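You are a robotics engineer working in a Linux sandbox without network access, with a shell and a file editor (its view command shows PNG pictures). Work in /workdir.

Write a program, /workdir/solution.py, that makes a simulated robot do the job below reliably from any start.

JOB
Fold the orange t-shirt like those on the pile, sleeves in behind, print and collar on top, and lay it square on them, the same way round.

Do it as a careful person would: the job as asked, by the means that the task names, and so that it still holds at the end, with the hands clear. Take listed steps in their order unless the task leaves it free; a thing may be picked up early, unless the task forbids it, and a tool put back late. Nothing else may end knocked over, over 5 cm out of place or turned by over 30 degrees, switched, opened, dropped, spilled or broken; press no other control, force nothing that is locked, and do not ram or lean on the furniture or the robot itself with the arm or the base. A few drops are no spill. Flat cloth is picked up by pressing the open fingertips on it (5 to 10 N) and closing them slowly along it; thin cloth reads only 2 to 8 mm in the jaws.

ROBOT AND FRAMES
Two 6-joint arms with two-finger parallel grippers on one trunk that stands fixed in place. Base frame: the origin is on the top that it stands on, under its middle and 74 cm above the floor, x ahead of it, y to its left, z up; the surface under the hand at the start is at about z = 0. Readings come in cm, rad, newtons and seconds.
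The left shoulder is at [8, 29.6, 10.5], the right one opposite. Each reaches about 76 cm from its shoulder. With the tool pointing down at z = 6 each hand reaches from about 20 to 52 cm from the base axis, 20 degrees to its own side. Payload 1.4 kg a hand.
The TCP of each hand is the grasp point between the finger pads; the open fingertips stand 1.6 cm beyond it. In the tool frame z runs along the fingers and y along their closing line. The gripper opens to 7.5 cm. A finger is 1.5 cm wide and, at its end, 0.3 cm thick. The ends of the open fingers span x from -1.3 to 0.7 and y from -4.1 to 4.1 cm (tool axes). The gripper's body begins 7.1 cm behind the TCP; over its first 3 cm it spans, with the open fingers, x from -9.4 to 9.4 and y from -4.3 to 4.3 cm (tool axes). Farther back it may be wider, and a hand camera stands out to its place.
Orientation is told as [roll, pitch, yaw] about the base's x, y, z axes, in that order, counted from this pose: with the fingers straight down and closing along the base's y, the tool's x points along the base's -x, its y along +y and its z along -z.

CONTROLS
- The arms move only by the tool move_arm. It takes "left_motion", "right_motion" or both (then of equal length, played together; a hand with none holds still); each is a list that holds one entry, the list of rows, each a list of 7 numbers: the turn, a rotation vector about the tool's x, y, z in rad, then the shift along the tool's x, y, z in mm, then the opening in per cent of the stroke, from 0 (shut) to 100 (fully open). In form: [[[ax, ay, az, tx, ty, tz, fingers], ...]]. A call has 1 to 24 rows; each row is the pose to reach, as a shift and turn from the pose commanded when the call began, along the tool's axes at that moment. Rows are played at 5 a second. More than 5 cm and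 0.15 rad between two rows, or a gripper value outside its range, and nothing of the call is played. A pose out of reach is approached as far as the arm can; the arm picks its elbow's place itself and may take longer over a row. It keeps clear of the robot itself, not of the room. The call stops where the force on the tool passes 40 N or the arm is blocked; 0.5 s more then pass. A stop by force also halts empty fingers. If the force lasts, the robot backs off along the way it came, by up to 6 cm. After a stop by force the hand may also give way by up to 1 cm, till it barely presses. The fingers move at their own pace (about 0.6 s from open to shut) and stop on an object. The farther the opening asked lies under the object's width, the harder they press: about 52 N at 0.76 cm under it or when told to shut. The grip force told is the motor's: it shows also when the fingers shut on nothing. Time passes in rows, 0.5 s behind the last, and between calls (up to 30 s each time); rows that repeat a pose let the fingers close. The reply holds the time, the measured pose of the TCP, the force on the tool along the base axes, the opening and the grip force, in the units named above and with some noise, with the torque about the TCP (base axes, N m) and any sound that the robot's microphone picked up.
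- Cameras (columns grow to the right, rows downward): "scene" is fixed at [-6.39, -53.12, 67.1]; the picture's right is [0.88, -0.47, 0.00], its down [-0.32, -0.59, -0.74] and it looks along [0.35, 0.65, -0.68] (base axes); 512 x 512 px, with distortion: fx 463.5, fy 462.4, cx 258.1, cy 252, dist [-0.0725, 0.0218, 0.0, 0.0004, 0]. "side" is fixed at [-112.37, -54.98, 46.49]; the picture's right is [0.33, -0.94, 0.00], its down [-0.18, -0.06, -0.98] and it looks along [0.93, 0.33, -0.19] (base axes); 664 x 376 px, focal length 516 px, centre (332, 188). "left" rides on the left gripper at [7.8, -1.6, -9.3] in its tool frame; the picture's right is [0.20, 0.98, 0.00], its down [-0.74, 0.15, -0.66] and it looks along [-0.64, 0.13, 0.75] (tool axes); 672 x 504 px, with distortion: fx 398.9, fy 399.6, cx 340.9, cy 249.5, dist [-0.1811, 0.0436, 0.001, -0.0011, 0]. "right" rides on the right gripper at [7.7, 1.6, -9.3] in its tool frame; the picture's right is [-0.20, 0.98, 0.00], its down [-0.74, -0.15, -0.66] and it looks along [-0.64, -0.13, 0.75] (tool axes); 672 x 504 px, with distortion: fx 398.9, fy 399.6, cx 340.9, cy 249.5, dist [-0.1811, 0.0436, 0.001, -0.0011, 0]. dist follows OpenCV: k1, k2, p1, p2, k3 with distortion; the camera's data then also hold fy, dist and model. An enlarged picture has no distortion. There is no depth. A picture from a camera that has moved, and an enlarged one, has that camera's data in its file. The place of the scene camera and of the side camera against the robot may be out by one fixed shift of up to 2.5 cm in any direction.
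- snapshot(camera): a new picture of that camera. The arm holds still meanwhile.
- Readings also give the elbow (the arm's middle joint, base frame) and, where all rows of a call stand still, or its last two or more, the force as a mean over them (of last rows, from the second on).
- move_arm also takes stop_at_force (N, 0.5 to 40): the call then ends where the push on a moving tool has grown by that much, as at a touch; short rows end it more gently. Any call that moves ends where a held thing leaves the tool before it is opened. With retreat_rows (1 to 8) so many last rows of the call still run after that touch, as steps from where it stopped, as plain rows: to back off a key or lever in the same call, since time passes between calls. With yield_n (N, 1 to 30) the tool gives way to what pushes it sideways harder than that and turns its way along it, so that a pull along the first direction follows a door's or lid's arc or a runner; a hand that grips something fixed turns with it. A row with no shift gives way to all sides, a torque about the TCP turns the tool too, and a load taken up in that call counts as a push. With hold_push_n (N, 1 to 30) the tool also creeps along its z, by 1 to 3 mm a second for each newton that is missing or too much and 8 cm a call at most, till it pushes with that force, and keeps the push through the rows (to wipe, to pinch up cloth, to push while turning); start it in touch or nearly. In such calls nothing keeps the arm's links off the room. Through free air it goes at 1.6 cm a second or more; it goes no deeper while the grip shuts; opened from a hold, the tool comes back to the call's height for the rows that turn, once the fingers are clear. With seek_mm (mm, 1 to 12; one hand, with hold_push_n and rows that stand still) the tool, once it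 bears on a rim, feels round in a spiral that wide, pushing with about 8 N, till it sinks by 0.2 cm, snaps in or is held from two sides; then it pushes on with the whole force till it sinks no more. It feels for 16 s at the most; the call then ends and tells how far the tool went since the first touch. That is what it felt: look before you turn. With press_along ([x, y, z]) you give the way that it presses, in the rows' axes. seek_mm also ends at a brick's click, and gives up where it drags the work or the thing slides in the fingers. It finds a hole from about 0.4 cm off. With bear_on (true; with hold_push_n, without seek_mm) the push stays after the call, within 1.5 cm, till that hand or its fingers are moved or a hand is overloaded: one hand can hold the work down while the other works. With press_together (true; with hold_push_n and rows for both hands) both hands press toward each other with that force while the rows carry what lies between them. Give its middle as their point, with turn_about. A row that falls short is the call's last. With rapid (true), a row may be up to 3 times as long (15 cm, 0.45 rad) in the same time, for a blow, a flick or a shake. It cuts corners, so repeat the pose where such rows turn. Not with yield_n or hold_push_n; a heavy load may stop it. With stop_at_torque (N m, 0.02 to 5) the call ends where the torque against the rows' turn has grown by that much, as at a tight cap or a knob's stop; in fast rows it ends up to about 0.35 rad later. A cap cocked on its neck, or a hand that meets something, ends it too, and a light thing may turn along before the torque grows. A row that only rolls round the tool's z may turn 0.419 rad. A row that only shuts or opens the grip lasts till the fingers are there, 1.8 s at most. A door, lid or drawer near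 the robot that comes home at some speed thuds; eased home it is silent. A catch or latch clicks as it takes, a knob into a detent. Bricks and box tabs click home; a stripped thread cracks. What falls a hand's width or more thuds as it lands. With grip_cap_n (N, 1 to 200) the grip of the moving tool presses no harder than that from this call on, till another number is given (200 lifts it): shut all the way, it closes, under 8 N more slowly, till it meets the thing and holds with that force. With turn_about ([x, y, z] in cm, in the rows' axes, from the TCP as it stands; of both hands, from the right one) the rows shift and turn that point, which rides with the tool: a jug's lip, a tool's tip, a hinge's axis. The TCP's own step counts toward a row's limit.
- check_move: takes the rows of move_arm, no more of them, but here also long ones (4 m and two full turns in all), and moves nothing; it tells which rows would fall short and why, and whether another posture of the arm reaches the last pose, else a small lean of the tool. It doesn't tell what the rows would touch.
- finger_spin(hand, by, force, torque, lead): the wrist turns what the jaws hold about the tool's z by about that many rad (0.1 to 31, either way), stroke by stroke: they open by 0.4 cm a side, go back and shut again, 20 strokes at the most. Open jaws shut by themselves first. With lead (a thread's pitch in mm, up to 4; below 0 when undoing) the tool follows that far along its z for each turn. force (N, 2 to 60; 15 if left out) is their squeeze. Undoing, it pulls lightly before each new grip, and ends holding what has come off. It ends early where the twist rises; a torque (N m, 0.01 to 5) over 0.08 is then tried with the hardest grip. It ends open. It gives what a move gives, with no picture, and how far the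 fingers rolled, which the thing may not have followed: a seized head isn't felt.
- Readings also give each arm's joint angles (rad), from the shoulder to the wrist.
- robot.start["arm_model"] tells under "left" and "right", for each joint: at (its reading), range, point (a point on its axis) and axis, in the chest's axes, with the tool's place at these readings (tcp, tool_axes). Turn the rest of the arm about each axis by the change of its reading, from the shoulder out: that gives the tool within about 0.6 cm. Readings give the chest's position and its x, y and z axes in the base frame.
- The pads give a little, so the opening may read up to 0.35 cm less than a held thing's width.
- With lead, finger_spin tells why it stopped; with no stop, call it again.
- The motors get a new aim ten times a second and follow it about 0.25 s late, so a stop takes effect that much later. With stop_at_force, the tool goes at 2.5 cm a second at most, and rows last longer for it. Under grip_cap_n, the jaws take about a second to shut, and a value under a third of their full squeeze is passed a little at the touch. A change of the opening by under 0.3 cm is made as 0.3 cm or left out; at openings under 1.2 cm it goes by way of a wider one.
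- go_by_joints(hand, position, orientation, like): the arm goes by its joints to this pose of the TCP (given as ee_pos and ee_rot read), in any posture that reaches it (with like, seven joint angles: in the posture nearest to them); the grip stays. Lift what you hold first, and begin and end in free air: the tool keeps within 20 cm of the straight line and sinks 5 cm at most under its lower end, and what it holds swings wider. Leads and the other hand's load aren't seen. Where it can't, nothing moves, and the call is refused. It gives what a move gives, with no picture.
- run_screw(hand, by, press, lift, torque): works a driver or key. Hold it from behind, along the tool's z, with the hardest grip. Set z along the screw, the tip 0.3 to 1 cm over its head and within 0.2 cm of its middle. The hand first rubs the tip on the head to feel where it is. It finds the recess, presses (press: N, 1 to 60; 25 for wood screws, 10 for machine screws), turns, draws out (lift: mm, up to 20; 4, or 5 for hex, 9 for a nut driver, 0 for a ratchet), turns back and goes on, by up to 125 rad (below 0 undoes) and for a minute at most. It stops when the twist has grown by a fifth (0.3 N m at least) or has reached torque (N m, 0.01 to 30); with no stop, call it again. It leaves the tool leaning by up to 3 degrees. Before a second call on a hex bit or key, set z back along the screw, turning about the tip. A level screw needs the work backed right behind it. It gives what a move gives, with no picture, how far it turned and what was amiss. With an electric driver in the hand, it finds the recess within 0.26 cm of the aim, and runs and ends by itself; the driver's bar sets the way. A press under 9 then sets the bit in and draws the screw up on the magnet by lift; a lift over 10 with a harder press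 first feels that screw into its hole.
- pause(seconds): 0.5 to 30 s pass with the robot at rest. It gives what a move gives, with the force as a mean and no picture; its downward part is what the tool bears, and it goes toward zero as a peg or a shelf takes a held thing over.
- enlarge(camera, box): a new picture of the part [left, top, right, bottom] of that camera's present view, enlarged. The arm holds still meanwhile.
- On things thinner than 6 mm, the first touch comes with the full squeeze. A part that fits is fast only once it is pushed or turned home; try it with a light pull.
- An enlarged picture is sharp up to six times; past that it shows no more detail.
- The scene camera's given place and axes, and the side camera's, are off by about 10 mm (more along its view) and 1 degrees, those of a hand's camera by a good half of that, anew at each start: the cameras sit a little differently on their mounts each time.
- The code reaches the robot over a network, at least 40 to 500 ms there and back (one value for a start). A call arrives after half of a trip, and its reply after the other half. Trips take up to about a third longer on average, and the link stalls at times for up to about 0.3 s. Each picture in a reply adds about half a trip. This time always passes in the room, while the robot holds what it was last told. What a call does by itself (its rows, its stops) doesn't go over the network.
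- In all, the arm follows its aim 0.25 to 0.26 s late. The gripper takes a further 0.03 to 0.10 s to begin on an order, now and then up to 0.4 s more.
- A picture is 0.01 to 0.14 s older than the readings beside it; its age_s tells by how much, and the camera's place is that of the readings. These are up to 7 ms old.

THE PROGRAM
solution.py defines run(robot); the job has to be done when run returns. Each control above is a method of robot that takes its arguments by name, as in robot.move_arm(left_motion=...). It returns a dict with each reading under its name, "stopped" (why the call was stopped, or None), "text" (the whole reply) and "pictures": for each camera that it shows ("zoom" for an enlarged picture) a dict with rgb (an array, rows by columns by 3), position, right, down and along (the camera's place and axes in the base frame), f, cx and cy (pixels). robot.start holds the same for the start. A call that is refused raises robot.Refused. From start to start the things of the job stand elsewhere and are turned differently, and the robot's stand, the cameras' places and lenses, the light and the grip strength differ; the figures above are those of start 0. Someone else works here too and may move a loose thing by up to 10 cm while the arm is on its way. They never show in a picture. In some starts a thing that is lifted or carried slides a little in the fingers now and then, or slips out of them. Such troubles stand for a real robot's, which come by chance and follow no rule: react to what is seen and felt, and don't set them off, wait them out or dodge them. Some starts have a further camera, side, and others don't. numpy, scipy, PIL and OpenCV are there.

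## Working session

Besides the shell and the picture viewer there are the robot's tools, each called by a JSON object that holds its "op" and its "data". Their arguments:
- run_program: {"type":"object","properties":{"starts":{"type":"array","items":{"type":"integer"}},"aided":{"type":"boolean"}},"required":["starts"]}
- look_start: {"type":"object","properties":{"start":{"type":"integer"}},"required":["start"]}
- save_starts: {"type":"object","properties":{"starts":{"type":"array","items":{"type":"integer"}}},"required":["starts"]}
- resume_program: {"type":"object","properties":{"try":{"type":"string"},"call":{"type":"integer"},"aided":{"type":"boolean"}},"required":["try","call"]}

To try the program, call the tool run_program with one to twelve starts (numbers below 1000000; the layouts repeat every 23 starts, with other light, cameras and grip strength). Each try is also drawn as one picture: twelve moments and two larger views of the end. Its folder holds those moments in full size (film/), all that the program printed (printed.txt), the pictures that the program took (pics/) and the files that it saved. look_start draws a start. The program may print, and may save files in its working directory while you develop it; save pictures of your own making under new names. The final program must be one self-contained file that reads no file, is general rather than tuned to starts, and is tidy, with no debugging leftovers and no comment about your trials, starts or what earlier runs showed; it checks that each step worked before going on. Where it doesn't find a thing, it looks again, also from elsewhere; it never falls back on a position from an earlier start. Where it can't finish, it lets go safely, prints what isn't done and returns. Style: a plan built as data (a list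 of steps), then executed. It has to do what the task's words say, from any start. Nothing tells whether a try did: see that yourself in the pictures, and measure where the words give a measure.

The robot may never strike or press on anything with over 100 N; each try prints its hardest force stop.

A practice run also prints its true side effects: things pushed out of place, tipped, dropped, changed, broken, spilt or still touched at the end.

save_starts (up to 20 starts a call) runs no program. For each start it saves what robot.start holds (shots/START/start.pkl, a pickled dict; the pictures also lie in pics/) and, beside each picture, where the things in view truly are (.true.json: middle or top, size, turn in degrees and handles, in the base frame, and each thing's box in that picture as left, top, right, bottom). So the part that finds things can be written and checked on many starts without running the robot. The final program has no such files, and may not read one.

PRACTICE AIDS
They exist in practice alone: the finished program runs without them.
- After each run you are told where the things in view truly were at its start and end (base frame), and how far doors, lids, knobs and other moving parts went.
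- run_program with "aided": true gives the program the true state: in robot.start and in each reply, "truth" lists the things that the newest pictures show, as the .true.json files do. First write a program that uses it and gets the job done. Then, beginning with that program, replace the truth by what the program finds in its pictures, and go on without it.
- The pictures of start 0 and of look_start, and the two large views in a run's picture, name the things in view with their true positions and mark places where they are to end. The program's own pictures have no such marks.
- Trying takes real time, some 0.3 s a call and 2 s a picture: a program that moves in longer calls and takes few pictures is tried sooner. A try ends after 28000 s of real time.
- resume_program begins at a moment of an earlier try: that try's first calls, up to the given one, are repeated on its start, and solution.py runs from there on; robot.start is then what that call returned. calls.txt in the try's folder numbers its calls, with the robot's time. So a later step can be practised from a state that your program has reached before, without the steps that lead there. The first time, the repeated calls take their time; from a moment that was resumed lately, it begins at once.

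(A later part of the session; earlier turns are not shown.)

```bash
cd /workdir && cat src/pa_steps.py src/pb_plan.py
```

```text
# ---------------------------------------------------------------- the steps
# A step proposes moves, the best first. Each is given as its sets of grips, the points that the
# shirt should cover after it, and what is known of the job once it has been made.

class Job:
    """The robot, and what is known of the room and the shirt."""

    def __init__(self, robot):
        self.room = Room()
        self.arms = Arms(robot, self.room)
        self.eyes = Eyes(robot, self.arms)
        self.random = np.random.default_rng(0)
        self.free_place, self.last_held = np.array([25.0, 0.0]), np.array([[25.0, 0.0]])
        self.shirt = self.form = self.shape = self.width = self.places = self.hands = self.packet = None
        self.tries = self.untangled = self.laid = 0
        self.side_on_top, self.kept, self.height, self.balked = False, False, 0.4, []

    def explore(self):
        middle = survey(self.arms, self.eyes)
        self.choose_places()
        self.look(ring(middle, 16.0))

    def choose_places(self):
        """Measure the pile, and find the places beside it where the shirt can be spread and folded."""
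        self.find_pile_again()
        self.width = self.width or self.room.pile.size[0] - 1.5
        places = sorted(((*place, hands) for hands in (HANDS, HANDS[::-1]) for place in placements(
            lambda shape: spread_cost(self.room, shape, self.width, hands), self.random)), key=lambda place: place[0])
        self.places, self.hands = [place for place in places if place[0] < places[0][0] + 16.0], places[0][2]
        self.free_place = places[0][1].on_table([-3, LENGTH / 2])

    def find_pile_again(self, beside=None):
        pile = self.room.pile
        for margin in (0.0, 14.0):
            views = self.eyes.close_ups(Pile(pile.centre, pile.collar, pile.size + margin, pile.top))
            found = find_pile(views, Grid(pile.centre, 30, 0.25), pile.top, beside)
            if found and (not self.width or np.abs(found.size - pile.size).max() < 1.0):
                self.room.pile = found
                return

    def look(self, expected):
        """See how the shirt lies: where it is expected, else anywhere on the table, else on the pile."""
        for points in () if self.packet else (expected, ring(self.free_place, 36.0)):
            with contextlib.suppress(Failure):
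                self.shirt = self.eyes.outline(points, self.height)
                if has_moved(self.room.pile, self.shirt.views):
                    self.choose_places()
                    self.shirt = self.eyes.outline(points, self.height)
                return
        pile = self.room.pile
        shift = self.shape.origin - square_on(pile, self.packet.size).origin if self.packet else np.zeros(2)
        stack = Pile(pile.centre + shift / 2, pile.collar, pile.size + np.abs(pile.axes @ shift) + 1.0, pile.top + 1.3)
        self.shirt = Outline(self.eyes.close_ups(stack), Grid(stack.centre, 32, 0.25), None, stack.top)

    def has_balked_at(self, move):
        return any(sum(np.linalg.norm(grip.point - point) < 3.0 for point in self.balked) > 1
                   for grip in move.grips.values())

    def attempt(self, proposals):
        """Make the first move that is possible and look at the outcome; tell whether there was one."""
        for options, covered, known in proposals:
            move = possible(self.room, options)
            if not move or self.has_balked_at(move):
                continue
            try:
                self.last_held = perform(self.arms, move)
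                vars(self).update(known, balked=[])
            except NoWay:
                continue
            except Failure as failure:
                print(f"A move had to be broken off: {failure}.")
                self.balked = self.balked[-6:] + [grip.point for grip in move.grips.values()]
                with contextlib.suppress(Failure):
                    let_go(self.arms, self.free_place)
                covered = self.shirt.rim[::25]
            self.look(covered)
            return True
        return False


def string_out(job):
    """Draw the shirt out by one of its ends."""
    shirt, room = job.shirt, job.room
    ends = sorted((point for _, point in shirt.corners()[:7]),
                  key=lambda point: job.random.normal() - np.linalg.norm(point - shirt.centre)
                  - 0.3 * np.linalg.norm(point - job.last_held, axis=1).min())
    height = room.pile.top if shirt.height > room.pile.top else 0.0
    for end in room.pile.centre + job.random.uniform(-5.0, 5.0, (3, 2)) @ room.pile.axes if height else ends:
        for hand in sorted(HANDS, key=lambda hand: room.strain(hand, end)):
            def cost(goal):
                return (lay_out_cost(room, goal, [hand], 0.0, 48.0)
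                        + pair_awkwardness(room, goal.on_table([[2, 0], [-3, 0]]), goal.on_table([[-49, 4], [-49, -4]])))

            for _, goal in placements(cost, job.random, count=2):
                yield lay_out({hand: end_grip(shirt, end, height)}, goal, [45.0]), goal.on_table(box(18, -52, 4)[:, ::-1]), {}


def stretch(job):
    """Lay the shirt out by two points of its rim that lie far apart, so that what hung down can be taken next.

    That leads to its sleeves' ends and then to a diagonal, whose sleeve should be in the hand that suits the work place."""
    room, shirt = job.room, job.shirt
    corners = [(min(angle, 1.3), point, np.linalg.norm(point - job.last_held, axis=1) < 8.0)
               for angle, point in shirt.corners()[:7]]
    choices = []
    for first, second in itertools.permutations(corners, 2):
        ends, span, kept = dict(zip(job.hands, (first[1], second[1]))), np.linalg.norm(first[1] - second[1]), first[2] | second[2]
        stale = (first[2].any() and second[2].any()) or (job.untangled > 3 and (kept & job.kept).any())
        if span > 22 and room.awkwardness(ends["left"][None], ends["right"][None]) < 40:
            choices.append((span + 4.0 * (first[0] + second[0]) + 3.0 * second[2].any() - 19.0 * stale
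                            + job.random.normal(), span, ends, kept))
    for _, span, ends, kept in sorted(choices, key=lambda choice: -choice[0])[:6]:
        span = np.clip(span + 3.0, 42.0, 51.0)

        def cost(goal):
            far = (goal.on_table([[-1, sign * span / 2], [-31, sign * 12]]) for sign in (-1, 1))
            return lay_out_cost(room, goal, job.hands, span, 35.0) + 0.7 * room.awkwardness(**dict(zip(job.hands, far)))

        for _, goal in placements(cost, job.random, count=2):
            yield (lay_out({hand: end_grip(shirt, end) for hand, end in ends.items()}, goal, [34.5, 34.5], span, 56.0),
                   goal.on_table(box(52, -38, 4)[:, ::-1]), {"kept": kept})


def lay_by_side(job, side):
    """Lay the shirt out at a work place by the hem and the shoulder of one side, which folds that side in.

    The side falls onto the shirt's upper face if the shirt is turned over on the way."""
    for grips, on_line in fold_line_grips(job.shirt, side, job.width):
        for _, goal, hands in sorted(job.places, key=lambda place: place[0] + 3.0 * (place[1].sense == side.sense)):
            line = Placement(goal.on_table([job.width / 2, FOLD_LINE_MIDDLE]), goal.collar, goal.sense)
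            yield (lay_out(dict(zip(hands, grips)), line, FOLD_LINE_DROPS, FOLD_LINE_SPAN, 44.5 if on_line else 49.0, 6.0),
                   goal.on_table(half_open(job.width)), {"side_on_top": on_line and goal.sense != side.sense})


def fetch(job, pair):
    """Draw the shirt over the table till the hands can take it at a point of its hem and one of its shoulder."""
    room, shirt = job.room, job.shirt
    shape = Placement(shirt.centre, 0.0, 1)
    rim = [point for _, point in shirt.corners()[:4]]
    while len(rim) < 9:
        rim.append(shirt.rim[np.linalg.norm(shirt.rim[:, None] - rim, axis=-1).min(1).argmax()])
    handles = np.array([[*shape.on_shirt(point), *shape.axes @ shirt.inward(point)] for point in rim])

    def cost(goal):
        ends = [goal.on_table(shape.on_shirt(point) + 2.0 * heading(np.arange(3) * 2.1)) for point in pair]
        return (np.min([room.awkwardness(**dict(zip(hands, ends))) for hands in {place[2] for place in job.places}], 0)
                + room.overlap(goal.on_table(handles[:, :2])))

    for held, goal in drags(room, shape, handles, cost, job.random, 0.3):
        if cost(goal) < 0.5 * cost(shape) and effort(room, drag(shape, held, goal)) < 2 * SMOOTH_SLIDE:
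            yield drag(shape, held, goal), goal.on_table(1.1 * handles[:, :2])


UNTANGLING = [string_out] * 2 + [stretch] * 4


def spread(job):
    """Untangle the shirt till one of its sides lies open, and lay it out by that."""
    if job.packet:
        job.packet = None
        job.look(ring(job.room.pile.centre, 24.0))
    loose = {"height": 0.4, "side_on_top": False}
    if job.shirt.height > job.room.pile.top:
        yield from ((*proposal[:2], {**loose, "laid": 0, "untangled": 1}) for proposal in string_out(job))
        return
    least = np.interp(job.laid, [0, 1, 2, 3, 7, 8], [0.58, 0.63, 0.7, 0.75, 0.8, 1.0])
    sides = [(score, side) for score, side in open_sides(job.shirt) if score > least]
    for _, side in sides:
        for options, covered, known in lay_by_side(job, side):
            yield options, covered, {**loose, **known, "laid": job.laid + 1, "untangled": max(job.untangled, 3), "kept": False}
    for score, side in sides:
        if score > 0.68:
            for proposal in fetch(job, [grip.point for grip in next(fold_line_grips(job.shirt, side, job.width))[0]]):
                yield *proposal, {**loose, "laid": job.laid + 0.5}
    first = job.untangled if job.shirt.area > 550 or job.untangled < 3 else 0
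    for index in (first % len(UNTANGLING), 2 * (UNTANGLING[first % len(UNTANGLING)] is string_out)):
        for options, covered, known in UNTANGLING[index](job):
            yield options, covered, {**loose, **known, "laid": 0, "untangled": index + 1}


def here_or_elsewhere(job, next_move, easy, covered, handles, cost, care):
    """The next move where the cloth lies, or first a slide by two of some handles to where it comes more easily."""
    room, form, handles = job.room, job.form, np.array(handles, float)
    handles[:, :2] = [form.shape.on_shirt(job.shirt.nearest(point)) for point in form.shape.on_table(handles[:, :2])]

    def effort_at(place):
        return effort(room, next_move(Form(place, form.size, place.on_table(form.shape.on_shirt(np.array(form.handles)))))[0])

    def way(place, other):
        return np.linalg.norm(place.on_table(handles[:, :2]) - other.on_table(handles[:, :2]), axis=-1).mean(-1)

    def overlap(place):
        return room.overlap(place.on_table(covered))

    least, target = effort_at(form.shape) - 0.6, None
    for _, place in placements(lambda place: cost(place) + overlap(place) + 0.25 * way(place, form.shape), job.random, form.shape, 24):
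        if least < easy + 1.5 * job.tries:
            break
        value = effort_at(place) + 0.1 * overlap(place)
        if value < least:
            least, target = value, place
    if target:
        for pair, goal in drags(room, form.shape, handles, lambda goal: 3.0 * way(goal, target) + overlap(goal), job.random, care):
            slide = drag(form.shape, pair, goal)
            if way(goal, target) < 0.85 * way(form.shape, target) and effort(room, slide) < SMOOTH_SLIDE:
                yield slide, goal.on_table(covered + 0.15 * (covered - covered.mean(0))), {"shape": goal}
    yield next_move(form)


def fold_side(job):
    def fold(form):
        lines = job.width / 2 + 0.6 * (job.width / 2 - form.size)
        return side_fold(form.shape, lines, form.handles), form.shape.on_table(box(25, -2, 49)), {"laid": 0, "untangled": 0}

    handles = [[job.width / 2, 4, -1, 0], [job.width / 2, 39, -1, 0], [0, 0, 0, 1], [-11, 0, 0, 1],
               [-16.5, 12, 1, 0], [-9, 45.5, 0.4, -1], [-19, 40.5, 0.5, -0.9]]
    return here_or_elsewhere(job, fold, 2.6, half_open(job.width), handles,
                             lambda goal: pair_awkwardness(job.room, *free_tracks(goal, job.width)), 2.0)


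def fold_in_half(job):
    width, length = job.form.size

    def fold(strip):
        packet = folded(strip.shape, length)
        return (half_fold(strip.shape, length, strip.handles), packet.on_table(box(27, -3, 27)),
                {"shape": packet, "height": 1.3, "untangled": 0})

    handles = [[sign * width / 2, up, -sign, 0] for up in (4, length - 7) for sign in (-1, 1)]
    return here_or_elsewhere(job, fold, 2.0, box(width, 0, length), handles, lambda goal: strip_cost(job.room, goal, width), 1.0)


def deliver(job):
    packet, size = job.form.shape, job.form.size
    job.find_pile_again(as_pile(packet, size, 2.0))
    pile = job.room.pile
    handles = [[sign * size[0] / 2, up, -sign, way] for up, way in ((0, 1), (PACKET_HOLD, 0)) for sign in (-1, 1)]
    for shortfall in (0.0, 1.5, 3.0):
        goal, slant = landing(pile, size, shortfall * unit(job.free_place - pile.centre))

        def carry(form):
            return (delivery(form.shape, form.handles, goal, slant, pile.top, 5.0 if job.balked else 4.5), None,
                    {"packet": job.form, "shape": goal})

        yield from here_or_elsewhere(job, carry, 3.0, box(size[0], 0, size[1]), handles,
                                     lambda place: packet_cost(job.room, place, size[0]), 1.0)


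def square_up(job):
    """Pull the packet by the one point of its rim that brings all its corners nearest to the pile's."""
    packet, size, pile = job.form.shape, job.form.size, job.room.pile
    goal, middle, gyration = square_on(pile, size), np.array([0, size[1] / 2]), 0.4 * size.mean()
    wanted = np.r_[goal.on_table(middle) - packet.on_table(middle), gyration * wrap(goal.collar - packet.collar)]
    pulls = []
    for out, up, *inward in NUDGE_HANDLES:
        handle = size * [out, up]
        lever = (handle - middle) @ packet.axes / gyration
        effect = np.array([[1, 0], [0, 1], [-lever[1], lever[0]]])
        ways = heading(bearing(lever) + np.array([-0.7, 0.7])).T
        shares, left_over = optimize.nnls(effect @ ways, wanted)
        pulls.append((left_over, np.r_[handle, inward], effect @ ways @ shares))
    for left_over, handle, motion in sorted(pulls, key=lambda pull: pull[0]):
        if left_over < 0.8 * np.linalg.norm(wanted):
            collar = packet.collar + motion[2] / gyration
            moved = Placement(packet.on_table(middle) + motion[:2] - middle[1] * heading(collar), collar, packet.sense)
            yield drag(packet, handle[None], moved, pile.top), None, {"shape": moved}


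NUDGE_HANDLES = [(sign * out, up, -sign * across, along) for sign in (-1, 1) for out, up, across, along in (
    (0.25, 0.0, 0, 1), (0.5, 0.15, 1, 0), (0.5, 0.33, 1, 0), (0.5, 0.5, 1, 0), (0.5, 0.65, 1, 0), (0.5, 0.8, 1, -0.2))]


def is_half_open(job):
    return as_half_open(job.shirt, job.width) if job.side_on_top else None


def is_strip(job):
    return as_strip(job.shirt, job.shape, job.width)


def is_packet(job):
    return None if job.shirt.height > job.room.pile.top else as_packet(job.shirt, job.shape, job.room.pile.size + BULK)


def is_stacked(job):
    return as_stacked(job.shirt, job.shape, job.packet, job.room.pile) if job.packet else None


def is_square(job):
    form, pile = is_stacked(job), job.room.pile
    if not form or crease_area(job.shirt.views, form.shape, form.size, at_height(form.shape.on_table(form.marks[1]), pile.top + 2.5)) > MOST_CREASES:
        return None
    size = pile.size + BULK
    misses = (form.handles - square_on(pile, size).on_table(CORNERS * size)) @ pile.axes.T
    overhang = pile.distance(job.shirt.rim_at([1.0, pile.top - 1.0, pile.top + 1.5])).min(0).max()
    return form if max(np.abs(misses).max(), np.abs(form.size - size).max(), overhang - 0.5) < 2.2 else None


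# ---------------------------------------------------------------- the plan

Step = collections.namedtuple("Step", "name propose check tries")
PLAN = [
    Step("spread the shirt on its face and fold one side in", spread, is_half_open, 80),
    Step("fold its other side in", fold_side, is_strip, 4),
    Step("fold its collar over onto its hem", fold_in_half, is_packet, 6),
    Step("lay it on the pile", deliver, is_stacked, 6),
    Step("set it square on the pile", square_up, is_square, 4),
]
MOST_MOVES = 150


def holds(job, step):
    form = step.check(job)
    if form:
        job.form, job.shape = form, form.shape
    return bool(form)


def steps_done(job, plan, before):
    """How many steps of the plan the shirt now shows to be done."""
    done = before
    while done < len(plan) and holds(job, plan[done]):
        done += 1
    while 0 < done <= before and not holds(job, plan[done - 1]):
        done -= 1
    return done


def execute(job, plan):
    """Work through the plan, yielding how many of its steps are done.

    After each move the shirt is looked at, twice if work seems undone, and the work goes on from the last step
    whose outcome holds. A step that makes no headway sends it back to the beginning."""
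    done = 0
    for _ in range(MOST_MOVES):
        before = done
        if job.tries < plan[done].tries and job.attempt(plan[done].propose(job)):
            done = steps_done(job, plan, before)
            if done < before:
                job.look(job.shirt.rim[::25])
                done = steps_done(job, plan, before)
        elif done:
            done, job.laid = 0, 99
        else:
            raise Failure("no move is left to try")
        job.tries = job.tries + 1 if done == before else 0
        yield done
        if done == len(plan):
            return
    raise Failure("too many moves did not work")


def run(robot):
    job, done = Job(robot), 0
    try:
        job.explore()
        for done in execute(job, PLAN):
            pass
        print("The shirt is folded and lies square on the pile.")
    except (Failure, robot.Refused) as failure:
        with contextlib.suppress(Failure, robot.Refused):
            let_go(job.arms, job.free_place)
        print(f"Stopped, as {failure}. Not done: {'; '.join(step.name for step in PLAN[done:])}.")
```

```bash
cd /workdir && cat src/p6_shape.py src/dev2.py
```

```text
# ---------------------------------------------------------------- the shirt's shape
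# Points of the shirt are given as (out from its middle line, up from its hem).

HEM_CORNER, ARMPIT, CUFF_END, SLEEVE_END, NECK = np.array(
    [[16.5, 0.0], [16.5, 28.3], [20.6, 27.2], [26.6, 36.0], [5.5, 47.0]])
HALF_PATTERN = np.array([[0.0, 0.0], HEM_CORNER, ARMPIT, CUFF_END, SLEEVE_END, [15.5, 42.6], NECK, [0.0, 46.2]])
LENGTH = NECK[1]
PACKET_HOLD = LENGTH / 2 - 5.7
MOST_CREASES = 3.5
BULK = np.array([0.5, 0.9])


def mirrored(points):
    return np.array(points, float) * [-1, 1]


def box(width, low, high):
    """Points all over a rectangle that lies along the middle line."""
    return np.array([[out, up] for out in np.linspace(-width / 2, width / 2, 2 + int(width / 9))
                     for up in np.linspace(low, high, 2 + int((high - low) / 4))])


def along_edges(corners):
    """Points a cm apart along an open polygon, and its outward normals there."""
    points, normals = [], []
    for start, end in zip(corners, corners[1:]):
        count = round(np.linalg.norm(end - start))
        points += [start + (end - start) * (step + 0.5) / count for step in range(count)]
        normals += [unit(end - start)[::-1] * [1, -1]] * count
    return np.array(points), np.array(normals)


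PATTERN, PATTERN_NORMALS = (np.concatenate([half, half[::-1] * [-1, 1]]) for half in along_edges(HALF_PATTERN))


class Placement:
    """Where the shirt's own axes lie on the table; `sense` tells on which side "out" is."""

    def __init__(self, origin, collar, sense):
        self.origin, self.collar, self.sense = np.asarray(origin, float), collar, sense
        self.axes = np.stack([heading(collar - sense * np.pi / 2), heading(collar)], -2)

    def on_table(self, points):
        points = np.asarray(points, float)
        return (self.origin[..., None, :] if points.ndim > 1 else self.origin) + points @ self.axes

    def on_shirt(self, points):
        return (points[..., :2] - self.origin) @ self.axes.T


def agreement(shirt, placement, chosen, tolerance):
    """How well the chosen points of the pattern lie on the shirt's rim: up to 1, and under 0 off the cloth."""
    grid = shirt.grid
    cells = np.clip(np.rint((placement.on_table(PATTERN[chosen]) - grid.corner) / grid.cell), 0, len(shirt.depth) - 1)
    cells = tuple(np.moveaxis(cells.astype(int), -1, 0))
    facing = (shirt.outward[cells] * (PATTERN_NORMALS[chosen] @ placement.axes)).sum(-1)
    depth = shirt.depth[cells]
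    return np.exp(-0.5 * (depth / tolerance) ** 2) * np.maximum(facing, 0) ** 3 - np.clip(-0.4 - depth / 5, 0, 1)


def fit_pattern(shirt, weights, tolerance=1.3):
    """The placements in which the weighted part of the pattern fits the rim, as (score, placement)."""
    chosen = weights > 0
    pivot, random = np.average(PATTERN, 0, weights), np.random.default_rng(0)

    def placed(poses):
        turned = Placement(np.zeros(2), poses[..., 2], poses[..., 3]).on_table(pivot)
        return Placement(poses[..., :2] - turned, poses[..., 2], poses[..., 3])

    def score(poses, tolerance):
        return agreement(shirt, placed(poses), chosen, tolerance) @ weights[chosen] / weights.sum()

    rim = shirt.rim[::int(1.3 / shirt.grid.cell)]
    poses = np.concatenate([np.c_[rim + Placement((0, 0), collar, sense).on_table(pivot - anchor),
                                  np.tile([collar, sense], (len(rim), 1))]
                            for anchor in (HEM_CORNER, ARMPIT) for sense in (1, -1)
                            for collar in np.radians(np.arange(-180, 180, 6))])
    poses, fits = poses[np.argsort(-score(poses, 2.0))[:400]], []
    while len(poses) and len(fits) < 6:
        best = poses[0]
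        poses = poses[(np.linalg.norm(poses[:, :2] - best[:2], axis=1) + 20 * np.abs(wrap(poses[:, 2] - best[2])) > 8)
                      | (poses[:, 3] != best[3])]
        for spread in np.geomspace(1.2, 0.08, 9):
            tries = best + spread * random.normal(size=(100, 4)) * [1, 1, 0.06, 0] * (np.arange(100) > 0)[:, None]
            best = tries[score(tries, tolerance).argmax()]
        fits.append((score(best, tolerance), placed(best)))
    return sorted(fits, key=lambda fit: -fit[0])


CORNERS = np.array([[-0.5, 0.0], [0.5, 0.0], [0.5, 1.0], [-0.5, 1.0]])
FREE_WEIGHTS = 1.0 * (PATTERN[:, 0] > -7.5)
HEMLESS_WEIGHTS = FREE_WEIGHTS * (PATTERN[:, 1] > 1.0)
SLEEVELESS_WEIGHTS = FREE_WEIGHTS * (PATTERN[:, 0] < 16.6) * np.where(PATTERN[:, 1] > 30.0, 1.5, 1.0)


def side_ends(shirt, side):
    """The hem corner and the sleeve's end of the side at positive "out"."""
    return [shirt.tip(side.on_table(corner), way @ side.axes)
            for corner, way in ((HEM_CORNER, [1.0, -1.0]), (SLEEVE_END, [1.0, 0.2]))]


def open_sides(shirt):
    """The placements whose side at positive "out" lies open from the hem to the neck, as (score, placement)."""
    fits = [(score - 0.02 * max(np.linalg.norm(side.on_shirt(side_ends(shirt, side)[0]) - HEM_CORNER) - 3.0, 0), side)
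            for weights in (HEMLESS_WEIGHTS, SLEEVELESS_WEIGHTS) for score, side in fit_pattern(shirt, weights)[:3]]
    sides = []
    for score, side in sorted(fits, key=lambda fit: -fit[0]):
        if score > 0.58 and all(side.sense != other.sense and abs(wrap(side.collar - other.collar)) < 0.6 for _, other in sides):
            sides.append((score, side))
    return sides


class Form:
    """A stage of the folding as it was measured: its axes, its size, the points to take it by and its marks."""

    def __init__(self, shape, size, handles, marks=None):
        self.shape, self.size, self.handles, self.marks = shape, size, handles, marks


def as_pile(shape, size, top):
    return Pile(shape.on_table([0, size[1] / 2]), shape.collar, size, top)


def as_half_open(shirt, width):
    """The shirt if it lies flat on its face with one side folded in; its size is the fold's "out" at both ends."""
    score, side = fit_pattern(shirt, 0.25 * FREE_WEIGHTS + SLEEVELESS_WEIGHTS)[0]
    ends = side_ends(shirt, side)
    shape = Placement(side.origin, side.collar, -side.sense)
    out, up = shape.on_shirt(shirt.rim).T
    on_fold = (out > 3) & (up > 4) & (up < 39)
    if score < 0.83 or on_fold.sum() < 20 or shirt.print_area > 2.5:
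        return None
    if (np.linalg.norm(side.on_shirt(np.array(ends)) - [HEM_CORNER, SLEEVE_END], axis=1) > [2.5, 7.0]).any():
        return None
    line = np.polyfit(up[on_fold], out[on_fold], 1)
    folds = np.polyval(line, [HEM_CORNER[1], SLEEVE_END[1]])
    bulge = np.abs(out - np.polyval(line, up))[on_fold].max()
    if bulge > 1.5 or (np.abs(folds - width / 2) > [2.5, 2.0]).any() or np.ptp(folds) > 2.9:
        return None
    return Form(shape, folds, ends)


def as_rectangle(shirt, like, size, tolerance):
    """The placement and the size of the shirt if it is a rectangle of about some size."""
    shape, seen = shirt.rectangle(like)
    beyond = np.abs(shape.on_shirt(shirt.rim) - [0, seen[1] / 2]) - seen / 2
    if (np.abs(seen - size) > tolerance).any() or shirt.area < 0.88 * seen.prod() or beyond.max() > min(tolerance):
        return None, None
    return shape, seen


def as_strip(shirt, like, width):
    """The shirt if both its sides are folded in, to be taken by its shoulders."""
    shape, size = as_rectangle(shirt, like, [width, LENGTH - 0.7], [2.2, 2.5])
    if not shape or shirt.print_area > 6.0:
        return None
    return Form(shape, size, [shirt.tip(shape.on_table([sign * size[0] / 2, size[1] - 2.0]), [0.75 * sign, 0.65] @ shape.axes)
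                              for sign in (-1, 1)])


def as_packet(shirt, like, size):
    """The shirt if it is smooth and folded up with its print and collar on top, to be taken at both sides."""
    shape, size = as_rectangle(shirt, like, size, [1.9, 1.7])
    marks = find_marks(shirt.views, shape, shirt.height + 1.2) if shape else None
    if marks is None or np.abs(shape.on_shirt(marks)[:, 0]).max() > 2.1:
        return None
    if crease_area(shirt.views, shape, size, marks[1]) > MOST_CREASES:
        return None
    handles = [shirt.nearest(shape.on_table([sign * (size[0] / 2 + 1.0), PACKET_HOLD])) for sign in (1, -1)]
    return Form(shape, size, handles, shape.on_shirt(marks))


def as_stacked(stack, like, packet, pile):
    """The packet, known by its size and its marks, if it lies in shape on the pile. Its handles are its corners."""
    marks = find_marks(stack.views, like, stack.height + 1.2)
    if marks is None:
        return None
    off_pile = pile.distance(stack.rim_at([1.0, pile.top - 1.0])[:, ::4]).min(0)
    rim = stack.rim_at([pile.top - 0.5, pile.top + 1.5])[:, ::4]

    def guessed(guess):
        """The axes and the size for a place, a turn, and how far the sides, the fold and the open end have grown out."""
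        shape = Placement(guess[:2] - guess[4] * heading(guess[2]), guess[2], -1)
        return shape, packet.size + [2 * guess[3], guess[4] + guess[5]]

    def misfits(guess):
        top = as_pile(*guessed(guess), pile.top)
        return np.r_[0.25 * np.minimum(top.distance(rim).min(0), off_pile),
                     (Placement(guess[:2], guess[2], -1).on_table(packet.marks) - marks[:, :2]).ravel(),
                     guess[3:] * [1.5, 1.0, 1.0]]

    start = [*(marks[0, :2] - packet.marks[0] @ like.axes), like.collar, 0.0, 0.0, 0.0]
    fit = optimize.least_squares(misfits, start, loss="soft_l1", f_scale=0.4)
    shape, size = guessed(fit.x)
    as_stacked.info = (4 * fit.fun[:-7].max(), fit.fun[-7:-3], size, crease_area(stack.views, shape, size, marks[1]))
    if fit.fun[:-7].max() > 0.25 * 2.5 or np.abs(fit.fun[-7:-3]).max() > 2.0:
        return None
    return Form(shape, size, shape.on_table(CORNERS * size), shape.on_shirt(marks))


# ---- development only
import os, pickle, time, traceback, re, sys
np.set_printoptions(precision=1, suppress=True, linewidth=200)
class Spy:
    def __init__(s, robot):
        s.r = robot; s.start = robot.start; s.Refused = robot.Refused; s.n = -1; s.t0 = time.time(); s.f = open("dev.txt", "w", buffering=1); s.g = open("brief.txt", "w", buffering=1); s.tag = ""
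        s.truth = None; s.piles = []; s.t = 0; s.keep("start", {}, robot.start); s.looks = 0; s.begin = s.t
    def keep(s, name, k, r):
        r2 = dict(r); r2["pictures"] = {c: {**p, "rgb": None} for c, p in (r.get("pictures") or {}).items()}
        for c, p in (r.get("pictures") or {}).items():
            if name in ("start", "snapshot", "enlarge"): r2["pictures"][c]["png"] = cv2.imencode(".png", np.ascontiguousarray(p["rgb"]), [cv2.IMWRITE_PNG_COMPRESSION, 1])[1]
        if "arms" in vars(s): r2["state"] = {n: dict(getattr(s.arms, n)) for n in ("command", "joints", "lead", "bias", "opening")}
        with open("log.pkl", "ab") as f: pickle.dump((name, k, r2, s.tag), f)
        s.n += 1; s.t = r.get("t", s.t)
        if name == "pause": s.pause_at = s.n
        T = r.get("truth") or []
        for t in T:
            if "neck" in t: s.truth = t
        if [t for t in T if "yaw" in t]: s.piles = [t for t in T if "yaw" in t]
    def say(s, *a): print(*a, file=s.f); print(*a, file=s.g)
    def __getattr__(s, name):
        def call(**k):
            r = getattr(s.r, name)(**k); s.keep(name, k, r)
            f = lambda v: "(%.1f,%.1f,%.1f)" % tuple(v)
            line = f"#{s.n} {s.tag} {name[:4]} real={time.time()-s.t0:.0f}"
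            if "t" in r: line += f" t={r['t']:.1f}"
            for h in HANDS:
                if h + "_motion" in k:
                    s.arms.reading = r; m = s.arms.measured(h)[0]; e = m - s.arms.pose(h)[0]
                    line += f" {h[0].upper()}{len(k[h+'_motion'][0])}{f(m)} e{f(e)} F{f(r[h+'_force'])} w{r[h+'_width']}"
            odd = [l for l in r["text"].split("\n") if "out of reach" in l or "sound" in l or "heard" in l]
            if odd or r["stopped"]: s.say(line, r["stopped"] or "", *odd)
            else: print(line, file=s.f)
            return r
        return call
def draw(shirt, name, marks=(), lines=(), text=""):
    g = Grid(shirt.centre, *((20, 0.1) if shirt.height > 1 else (36, 0.18))); acc = 0; ws = 1e-12; height = shirt.height + 0.5
    for v in shirt.views:
        w = (v.steepness(g) ** 6 * (v.from_above(v.clear, g, height) > 0.99))[..., None]; acc = acc + w * v.from_above(v.rgb, g, height); ws = ws + w
    im = np.ascontiguousarray((acc / ws)[::-1, ::-1, ::-1].astype(np.uint8)); n = len(im) - 1
    px = lambda p: (n - ((np.asarray(p)[..., :2] - g.corner) / g.cell)[..., ::-1]).round().astype(np.int32)
    for p in px(shirt.rim[::6]): cv2.circle(im, tuple(map(int, p)), 0, (0, 255, 255), -1)
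    for l in lines: cv2.polylines(im, [px(l)], True, (255, 255, 0), 1)
    for t, p in marks: cv2.circle(im, tuple(map(int, px(p))), 2, (255, 0, 0), -1); cv2.putText(im, t, tuple(map(int, px(p) + 3)), 0, 0.5, (255, 0, 0), 1 + t.isupper())
    cv2.putText(im, text, (3, n - 6), 0, 0.6, (0, 255, 0), 2)
    cv2.imwrite(name, im)
class Enough(Exception): pass
LIMIT, REAL, BASE, SNAP = 9999, 3000, None, True
KEEP = ("free_place", "last_held", "form", "shape", "width", "places", "packet", "untangled", "laid", "height", "balked", "hands", "side_on_top", "kept")
_run, _Job, _possible, _holds, _pinch, _release = run, Job, possible, holds, pinch, release
def picture(job, marks=(), text=""):
    r = SPY; t = r.truth; p = job.room.pile
    draw(job.shirt, "top%02d.png" % (r.looks - 1), list(marks) + (list(zip("hhssn", t["own_corners"] + [t["neck"]])) if t else []),
         [square_on(p, p.size).on_table(CORNERS * p.size)] + ([job.form.handles] if job.packet and len(job.form.handles) == 4 else []), text)
class Job(_Job):
    def __init__(s, robot):
        global JOB, BASE
        JOB = s; now = robot.start
        if isinstance(BASE, list):
            def off(b): o = pickle.load(open("/workdir/runs/%s/state%02d.pkl" % b, "rb"))["arms"]["command"]; return sum(np.linalg.norm(o[h][0] - now[h + "_ee_pos"]) for h in HANDS)
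            BASE = min(BASE, key=off); robot.say("BASE", BASE)
        if BASE: old = pickle.load(open("/workdir/runs/%s/state%02d.pkl" % BASE, "rb")); robot.start = old["start"]
        super().__init__(robot); robot.arms = s.arms
        if BASE:
            s.old = old; s.arms.reading = now; vars(s.arms).update(old["arms"]); s.eyes.mount_error = old["mount"]
            s.room.walls, s.room.edges = old["walls"]; s.room.pile = Pile(*old["pile"]); vars(s).update(thaw(old["job"]))
            if isinstance(s.packet, tuple): s.packet = None
    def explore(s):
        SPY.tag = "survey"
        if BASE:
            views = [View.__new__(View) for _ in s.old["views"]]
            for v, o in zip(views, s.old["views"]): vars(v).update(o)
            h = s.old["height"]; p = s.room.pile; SPY.looks = 1
            s.shirt = Outline(views, Grid(p.centre, 32, 0.25), None, h) if h > p.top else Outline(views, Grid((28, 0), 58, 0.25), p, h)
            return
        super().explore(); room = s.room
        SPY.say("SURVEY", [(round(np.degrees(bearing(n))), float(o)) for n, o in room.walls + room.edges], *["%s %.0f %s %d %d" % (h[1], c, p.origin, np.degrees(p.collar), p.sense) for c, p, h in {q[2]: q for q in s.places[::-1]}.values()])
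    def look(s, expected):
        r = SPY; r.tag = "look%d" % r.looks; super().look(expected); r.tag = "work"; t = r.truth; p = s.room.pile; o = s.shirt
        r.say("LOOK %d @%d t=%.0f real=%.0f cpu=%.0f area %.0f print %.0f views %d" % (r.looks, r.pause_at, r.t, time.time() - r.t0, time.process_time(), o.area, o.print_area, len(o.views)))
        if p is not getattr(s, "told", None):
            s.told = p; r.say("   pile", p.centre, "%.1f" % (np.degrees(p.collar) - 90), p.size, "%.1f" % p.top, "true", *[(q["centre"][:2], q["yaw"]) for q in r.piles])
        if not s.packet and s.height > 1 and t: r.say("   TRUE hem, sleeves", *s.shape.on_shirt(np.array(t["own_corners"])), "neck", s.shape.on_shirt(np.array(t["neck"])), "corners", *s.shape.on_shirt(np.array(t["corners"])), "top", t["top_z"])
        if s.packet and t and r.piles:
            q = r.piles[0]; ax = heading(np.radians(q["yaw"] + np.array([0, 90]))); L = lambda v: (np.array(v)[..., :2] - q["centre"][:2]) @ ax.T
            r.say("   TRUE corners", *L(t["corners"]), "neck", L(t["neck"]), "top", t["top_z"], "piles", *[(q["centre"][:2], q["yaw"]) for q in r.piles])
        start = dict(r.start); start["pictures"] = {c: {**q, "rgb": None} for c, q in start["pictures"].items()}
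        pickle.dump({"start": start, "arms": {n: getattr(s.arms, n) for n in ("command", "joints", "lead", "bias", "opening", "misread")}, "mount": s.eyes.mount_error, "walls": (s.room.walls, s.room.edges),
                     "pile": (p.centre, p.collar, p.size, p.top), "job": freeze({k: getattr(s, k) for k in KEEP}), "height": o.height, "truth": t, "piles": r.piles, "call": r.pause_at,
                     "views": [{k: x for k, x in vars(v).items() if k not in ("green", "warmth")} for v in o.views]}, open("state%02d.pkl" % r.looks, "wb"))
        pickle.dump(dict(mask=np.packbits(o.mask), pr=np.packbits(o.print), truth=t, piles=r.piles, shape=o.mask.shape), open("mask%02d.pkl" % r.looks, "wb"))
        r.looks += 1; picture(s)
    def attempt(s, proposals):
        if SPY.t - SPY.begin > LIMIT or time.time() - SPY.t0 > REAL: raise Enough()
        s.misses = 0; made = super().attempt(proposals)
        if not made: SPY.say("   NO MOVE after", s.misses)
        return made
def freeze(x):
    if isinstance(x, Placement): return ("P", x.origin, x.collar, x.sense)
    if isinstance(x, Form): return ("F", freeze(x.shape), x.size, x.handles, x.marks)
    if isinstance(x, dict): return {k: freeze(v) for k, v in x.items()}
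    return type(x)(freeze(v) for v in x) if isinstance(x, (list, tuple)) else x
def thaw(x):
    if isinstance(x, tuple) and isinstance(x[0], str) and x[0] in "PF": return (Placement if x[0] == "P" else Form)(*thaw(x[1:]))
    if isinstance(x, dict): return {k: thaw(v) for k, v in x.items()}
    return type(x)(thaw(v) for v in x) if isinstance(x, (list, tuple)) else x
class Named(list): pass
def named(f):
    def g(*a, **k):
        o = Named(f(*a, **k)); o.name = f.__name__ + "/" + sys._getframe(1).f_code.co_name
        o.info = " ".join("%s %d %d" % (x.origin, np.degrees(x.collar), x.sense) if isinstance(x, Placement) else str(x) for x in a if isinstance(x, (Placement, tuple, float))); return o
    return g
for _n in "lay_out side_fold half_fold drag delivery".split(): globals()[_n] = named(globals()[_n])
def possible(room, options):
    m = _possible(room, options)
    if not m or sys._getframe(1).f_code.co_name != "attempt": JOB.misses = getattr(JOB, "misses", 0) + 1; return m
    SPY.say("  >", options.name, options.info, "cost %.1f after %d" % (m.cost, JOB.misses), *[h[0].upper() + str(g.point) for h, g in m.grips.items()])
    if options.name[:3] != "lay": SPY.say("   turn/miss/lean", *["%.0f/%.0f/%.0f" % tuple(np.degrees([g.path[-1][3], Rotation.from_matrix(m.route.wishes[-1, i].T @ pose_of(h, m.route.ways[h][-1])[1]).as_rotvec()[2], np.arccos(-pose_of(h, m.postures[h][2])[1][2, 2])])) for i, (h, g) in enumerate(m.grips.items())])
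    picture(JOB, [(h[0].upper(), g.point) for h, g in m.grips.items()], options.name); JOB.doing = options.name
    return m
def holds(job, step):
    ok = _holds(job, step)
    if step.check is is_packet and job.shirt.height < 2:
        o = job.shirt; sh, size = o.rectangle(job.shape); m = find_marks(o.views, sh, 2.5)
        SPY.say("   packet", size, "fill %.2f beyond %.1f" % (o.area / size.prod(), (np.abs(sh.on_shirt(o.rim) - [0, size[1] / 2]) - size / 2).max()), *(() if m is None else (*sh.on_shirt(m), "crease %.1f" % crease_area(o.views, sh, size, m[1]))))
    if step.check is is_stacked and job.packet:
        SPY.say("   stack", *[np.round(x, 1) for x in vars(as_stacked).pop("info", ())])
        if ok: p = job.room.pile; SPY.say("   seen corners", *(job.form.handles - p.centre) @ p.axes.T, "marks", *(job.form.shape.on_table(job.form.marks) - p.centre) @ p.axes.T)
    if ok: f = job.form; SPY.say("   ok", step.check.__name__, f.shape.origin, "%.0f" % np.degrees(f.shape.collar), f.size); picture(job, text=step.check.__name__)
    return ok
_open_sides = open_sides
def open_sides(shirt):
    r = _open_sides(shirt); t = SPY.truth
    if r: SPY.say("   sides", *["%.2f n%.0f" % (sc, np.linalg.norm(side.on_shirt(np.array(t["neck"])) - [0, 45.5]) if t else 0) for sc, side in r])
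    return r
def snap(*cams):
    for c in cams:
        if SNAP: SPY.snapshot(camera=c)
def pinch(arms, move):
    _pinch(arms, move); SPY.say("   widths", *[arms.width(h) for h in move.grips])
    if JOB.doing[:4] in ("half", "deli") or JOB.packet: snap(*move.grips)
def release(arms, hands):
    if JOB.doing[:7] == "lay_out" and len(hands) == 2: SPY.say("   span %.1f" % np.linalg.norm(arms.pose("left")[0] - arms.pose("right")[0]))
    if JOB.doing[:4] in ("half", "deli"): snap(*hands)
    _release(arms, hands)
STEP, BACK = 0, True
def run(robot):
    global SPY, print
    if STEP:
        code = open("/workdir/src/pb_plan.py").read(); code = code[code.index("def execute"):code.index("def run")]
        exec(code.replace("    done = 0\n", "    done = steps_done(job, plan, STEP)\n").replace("yield done", "yield done\n        if not done and not BACK: raise Enough()"), globals())
    SPY = Spy(robot); _p = print
    def print(*a, **k):
        if "file" in k: _p(*a, **k)
        else: SPY.say("  !!", *a)
    try: _run(SPY)
    except Enough: SPY.say("ENOUGH")
    except Exception: SPY.say(traceback.format_exc())
```

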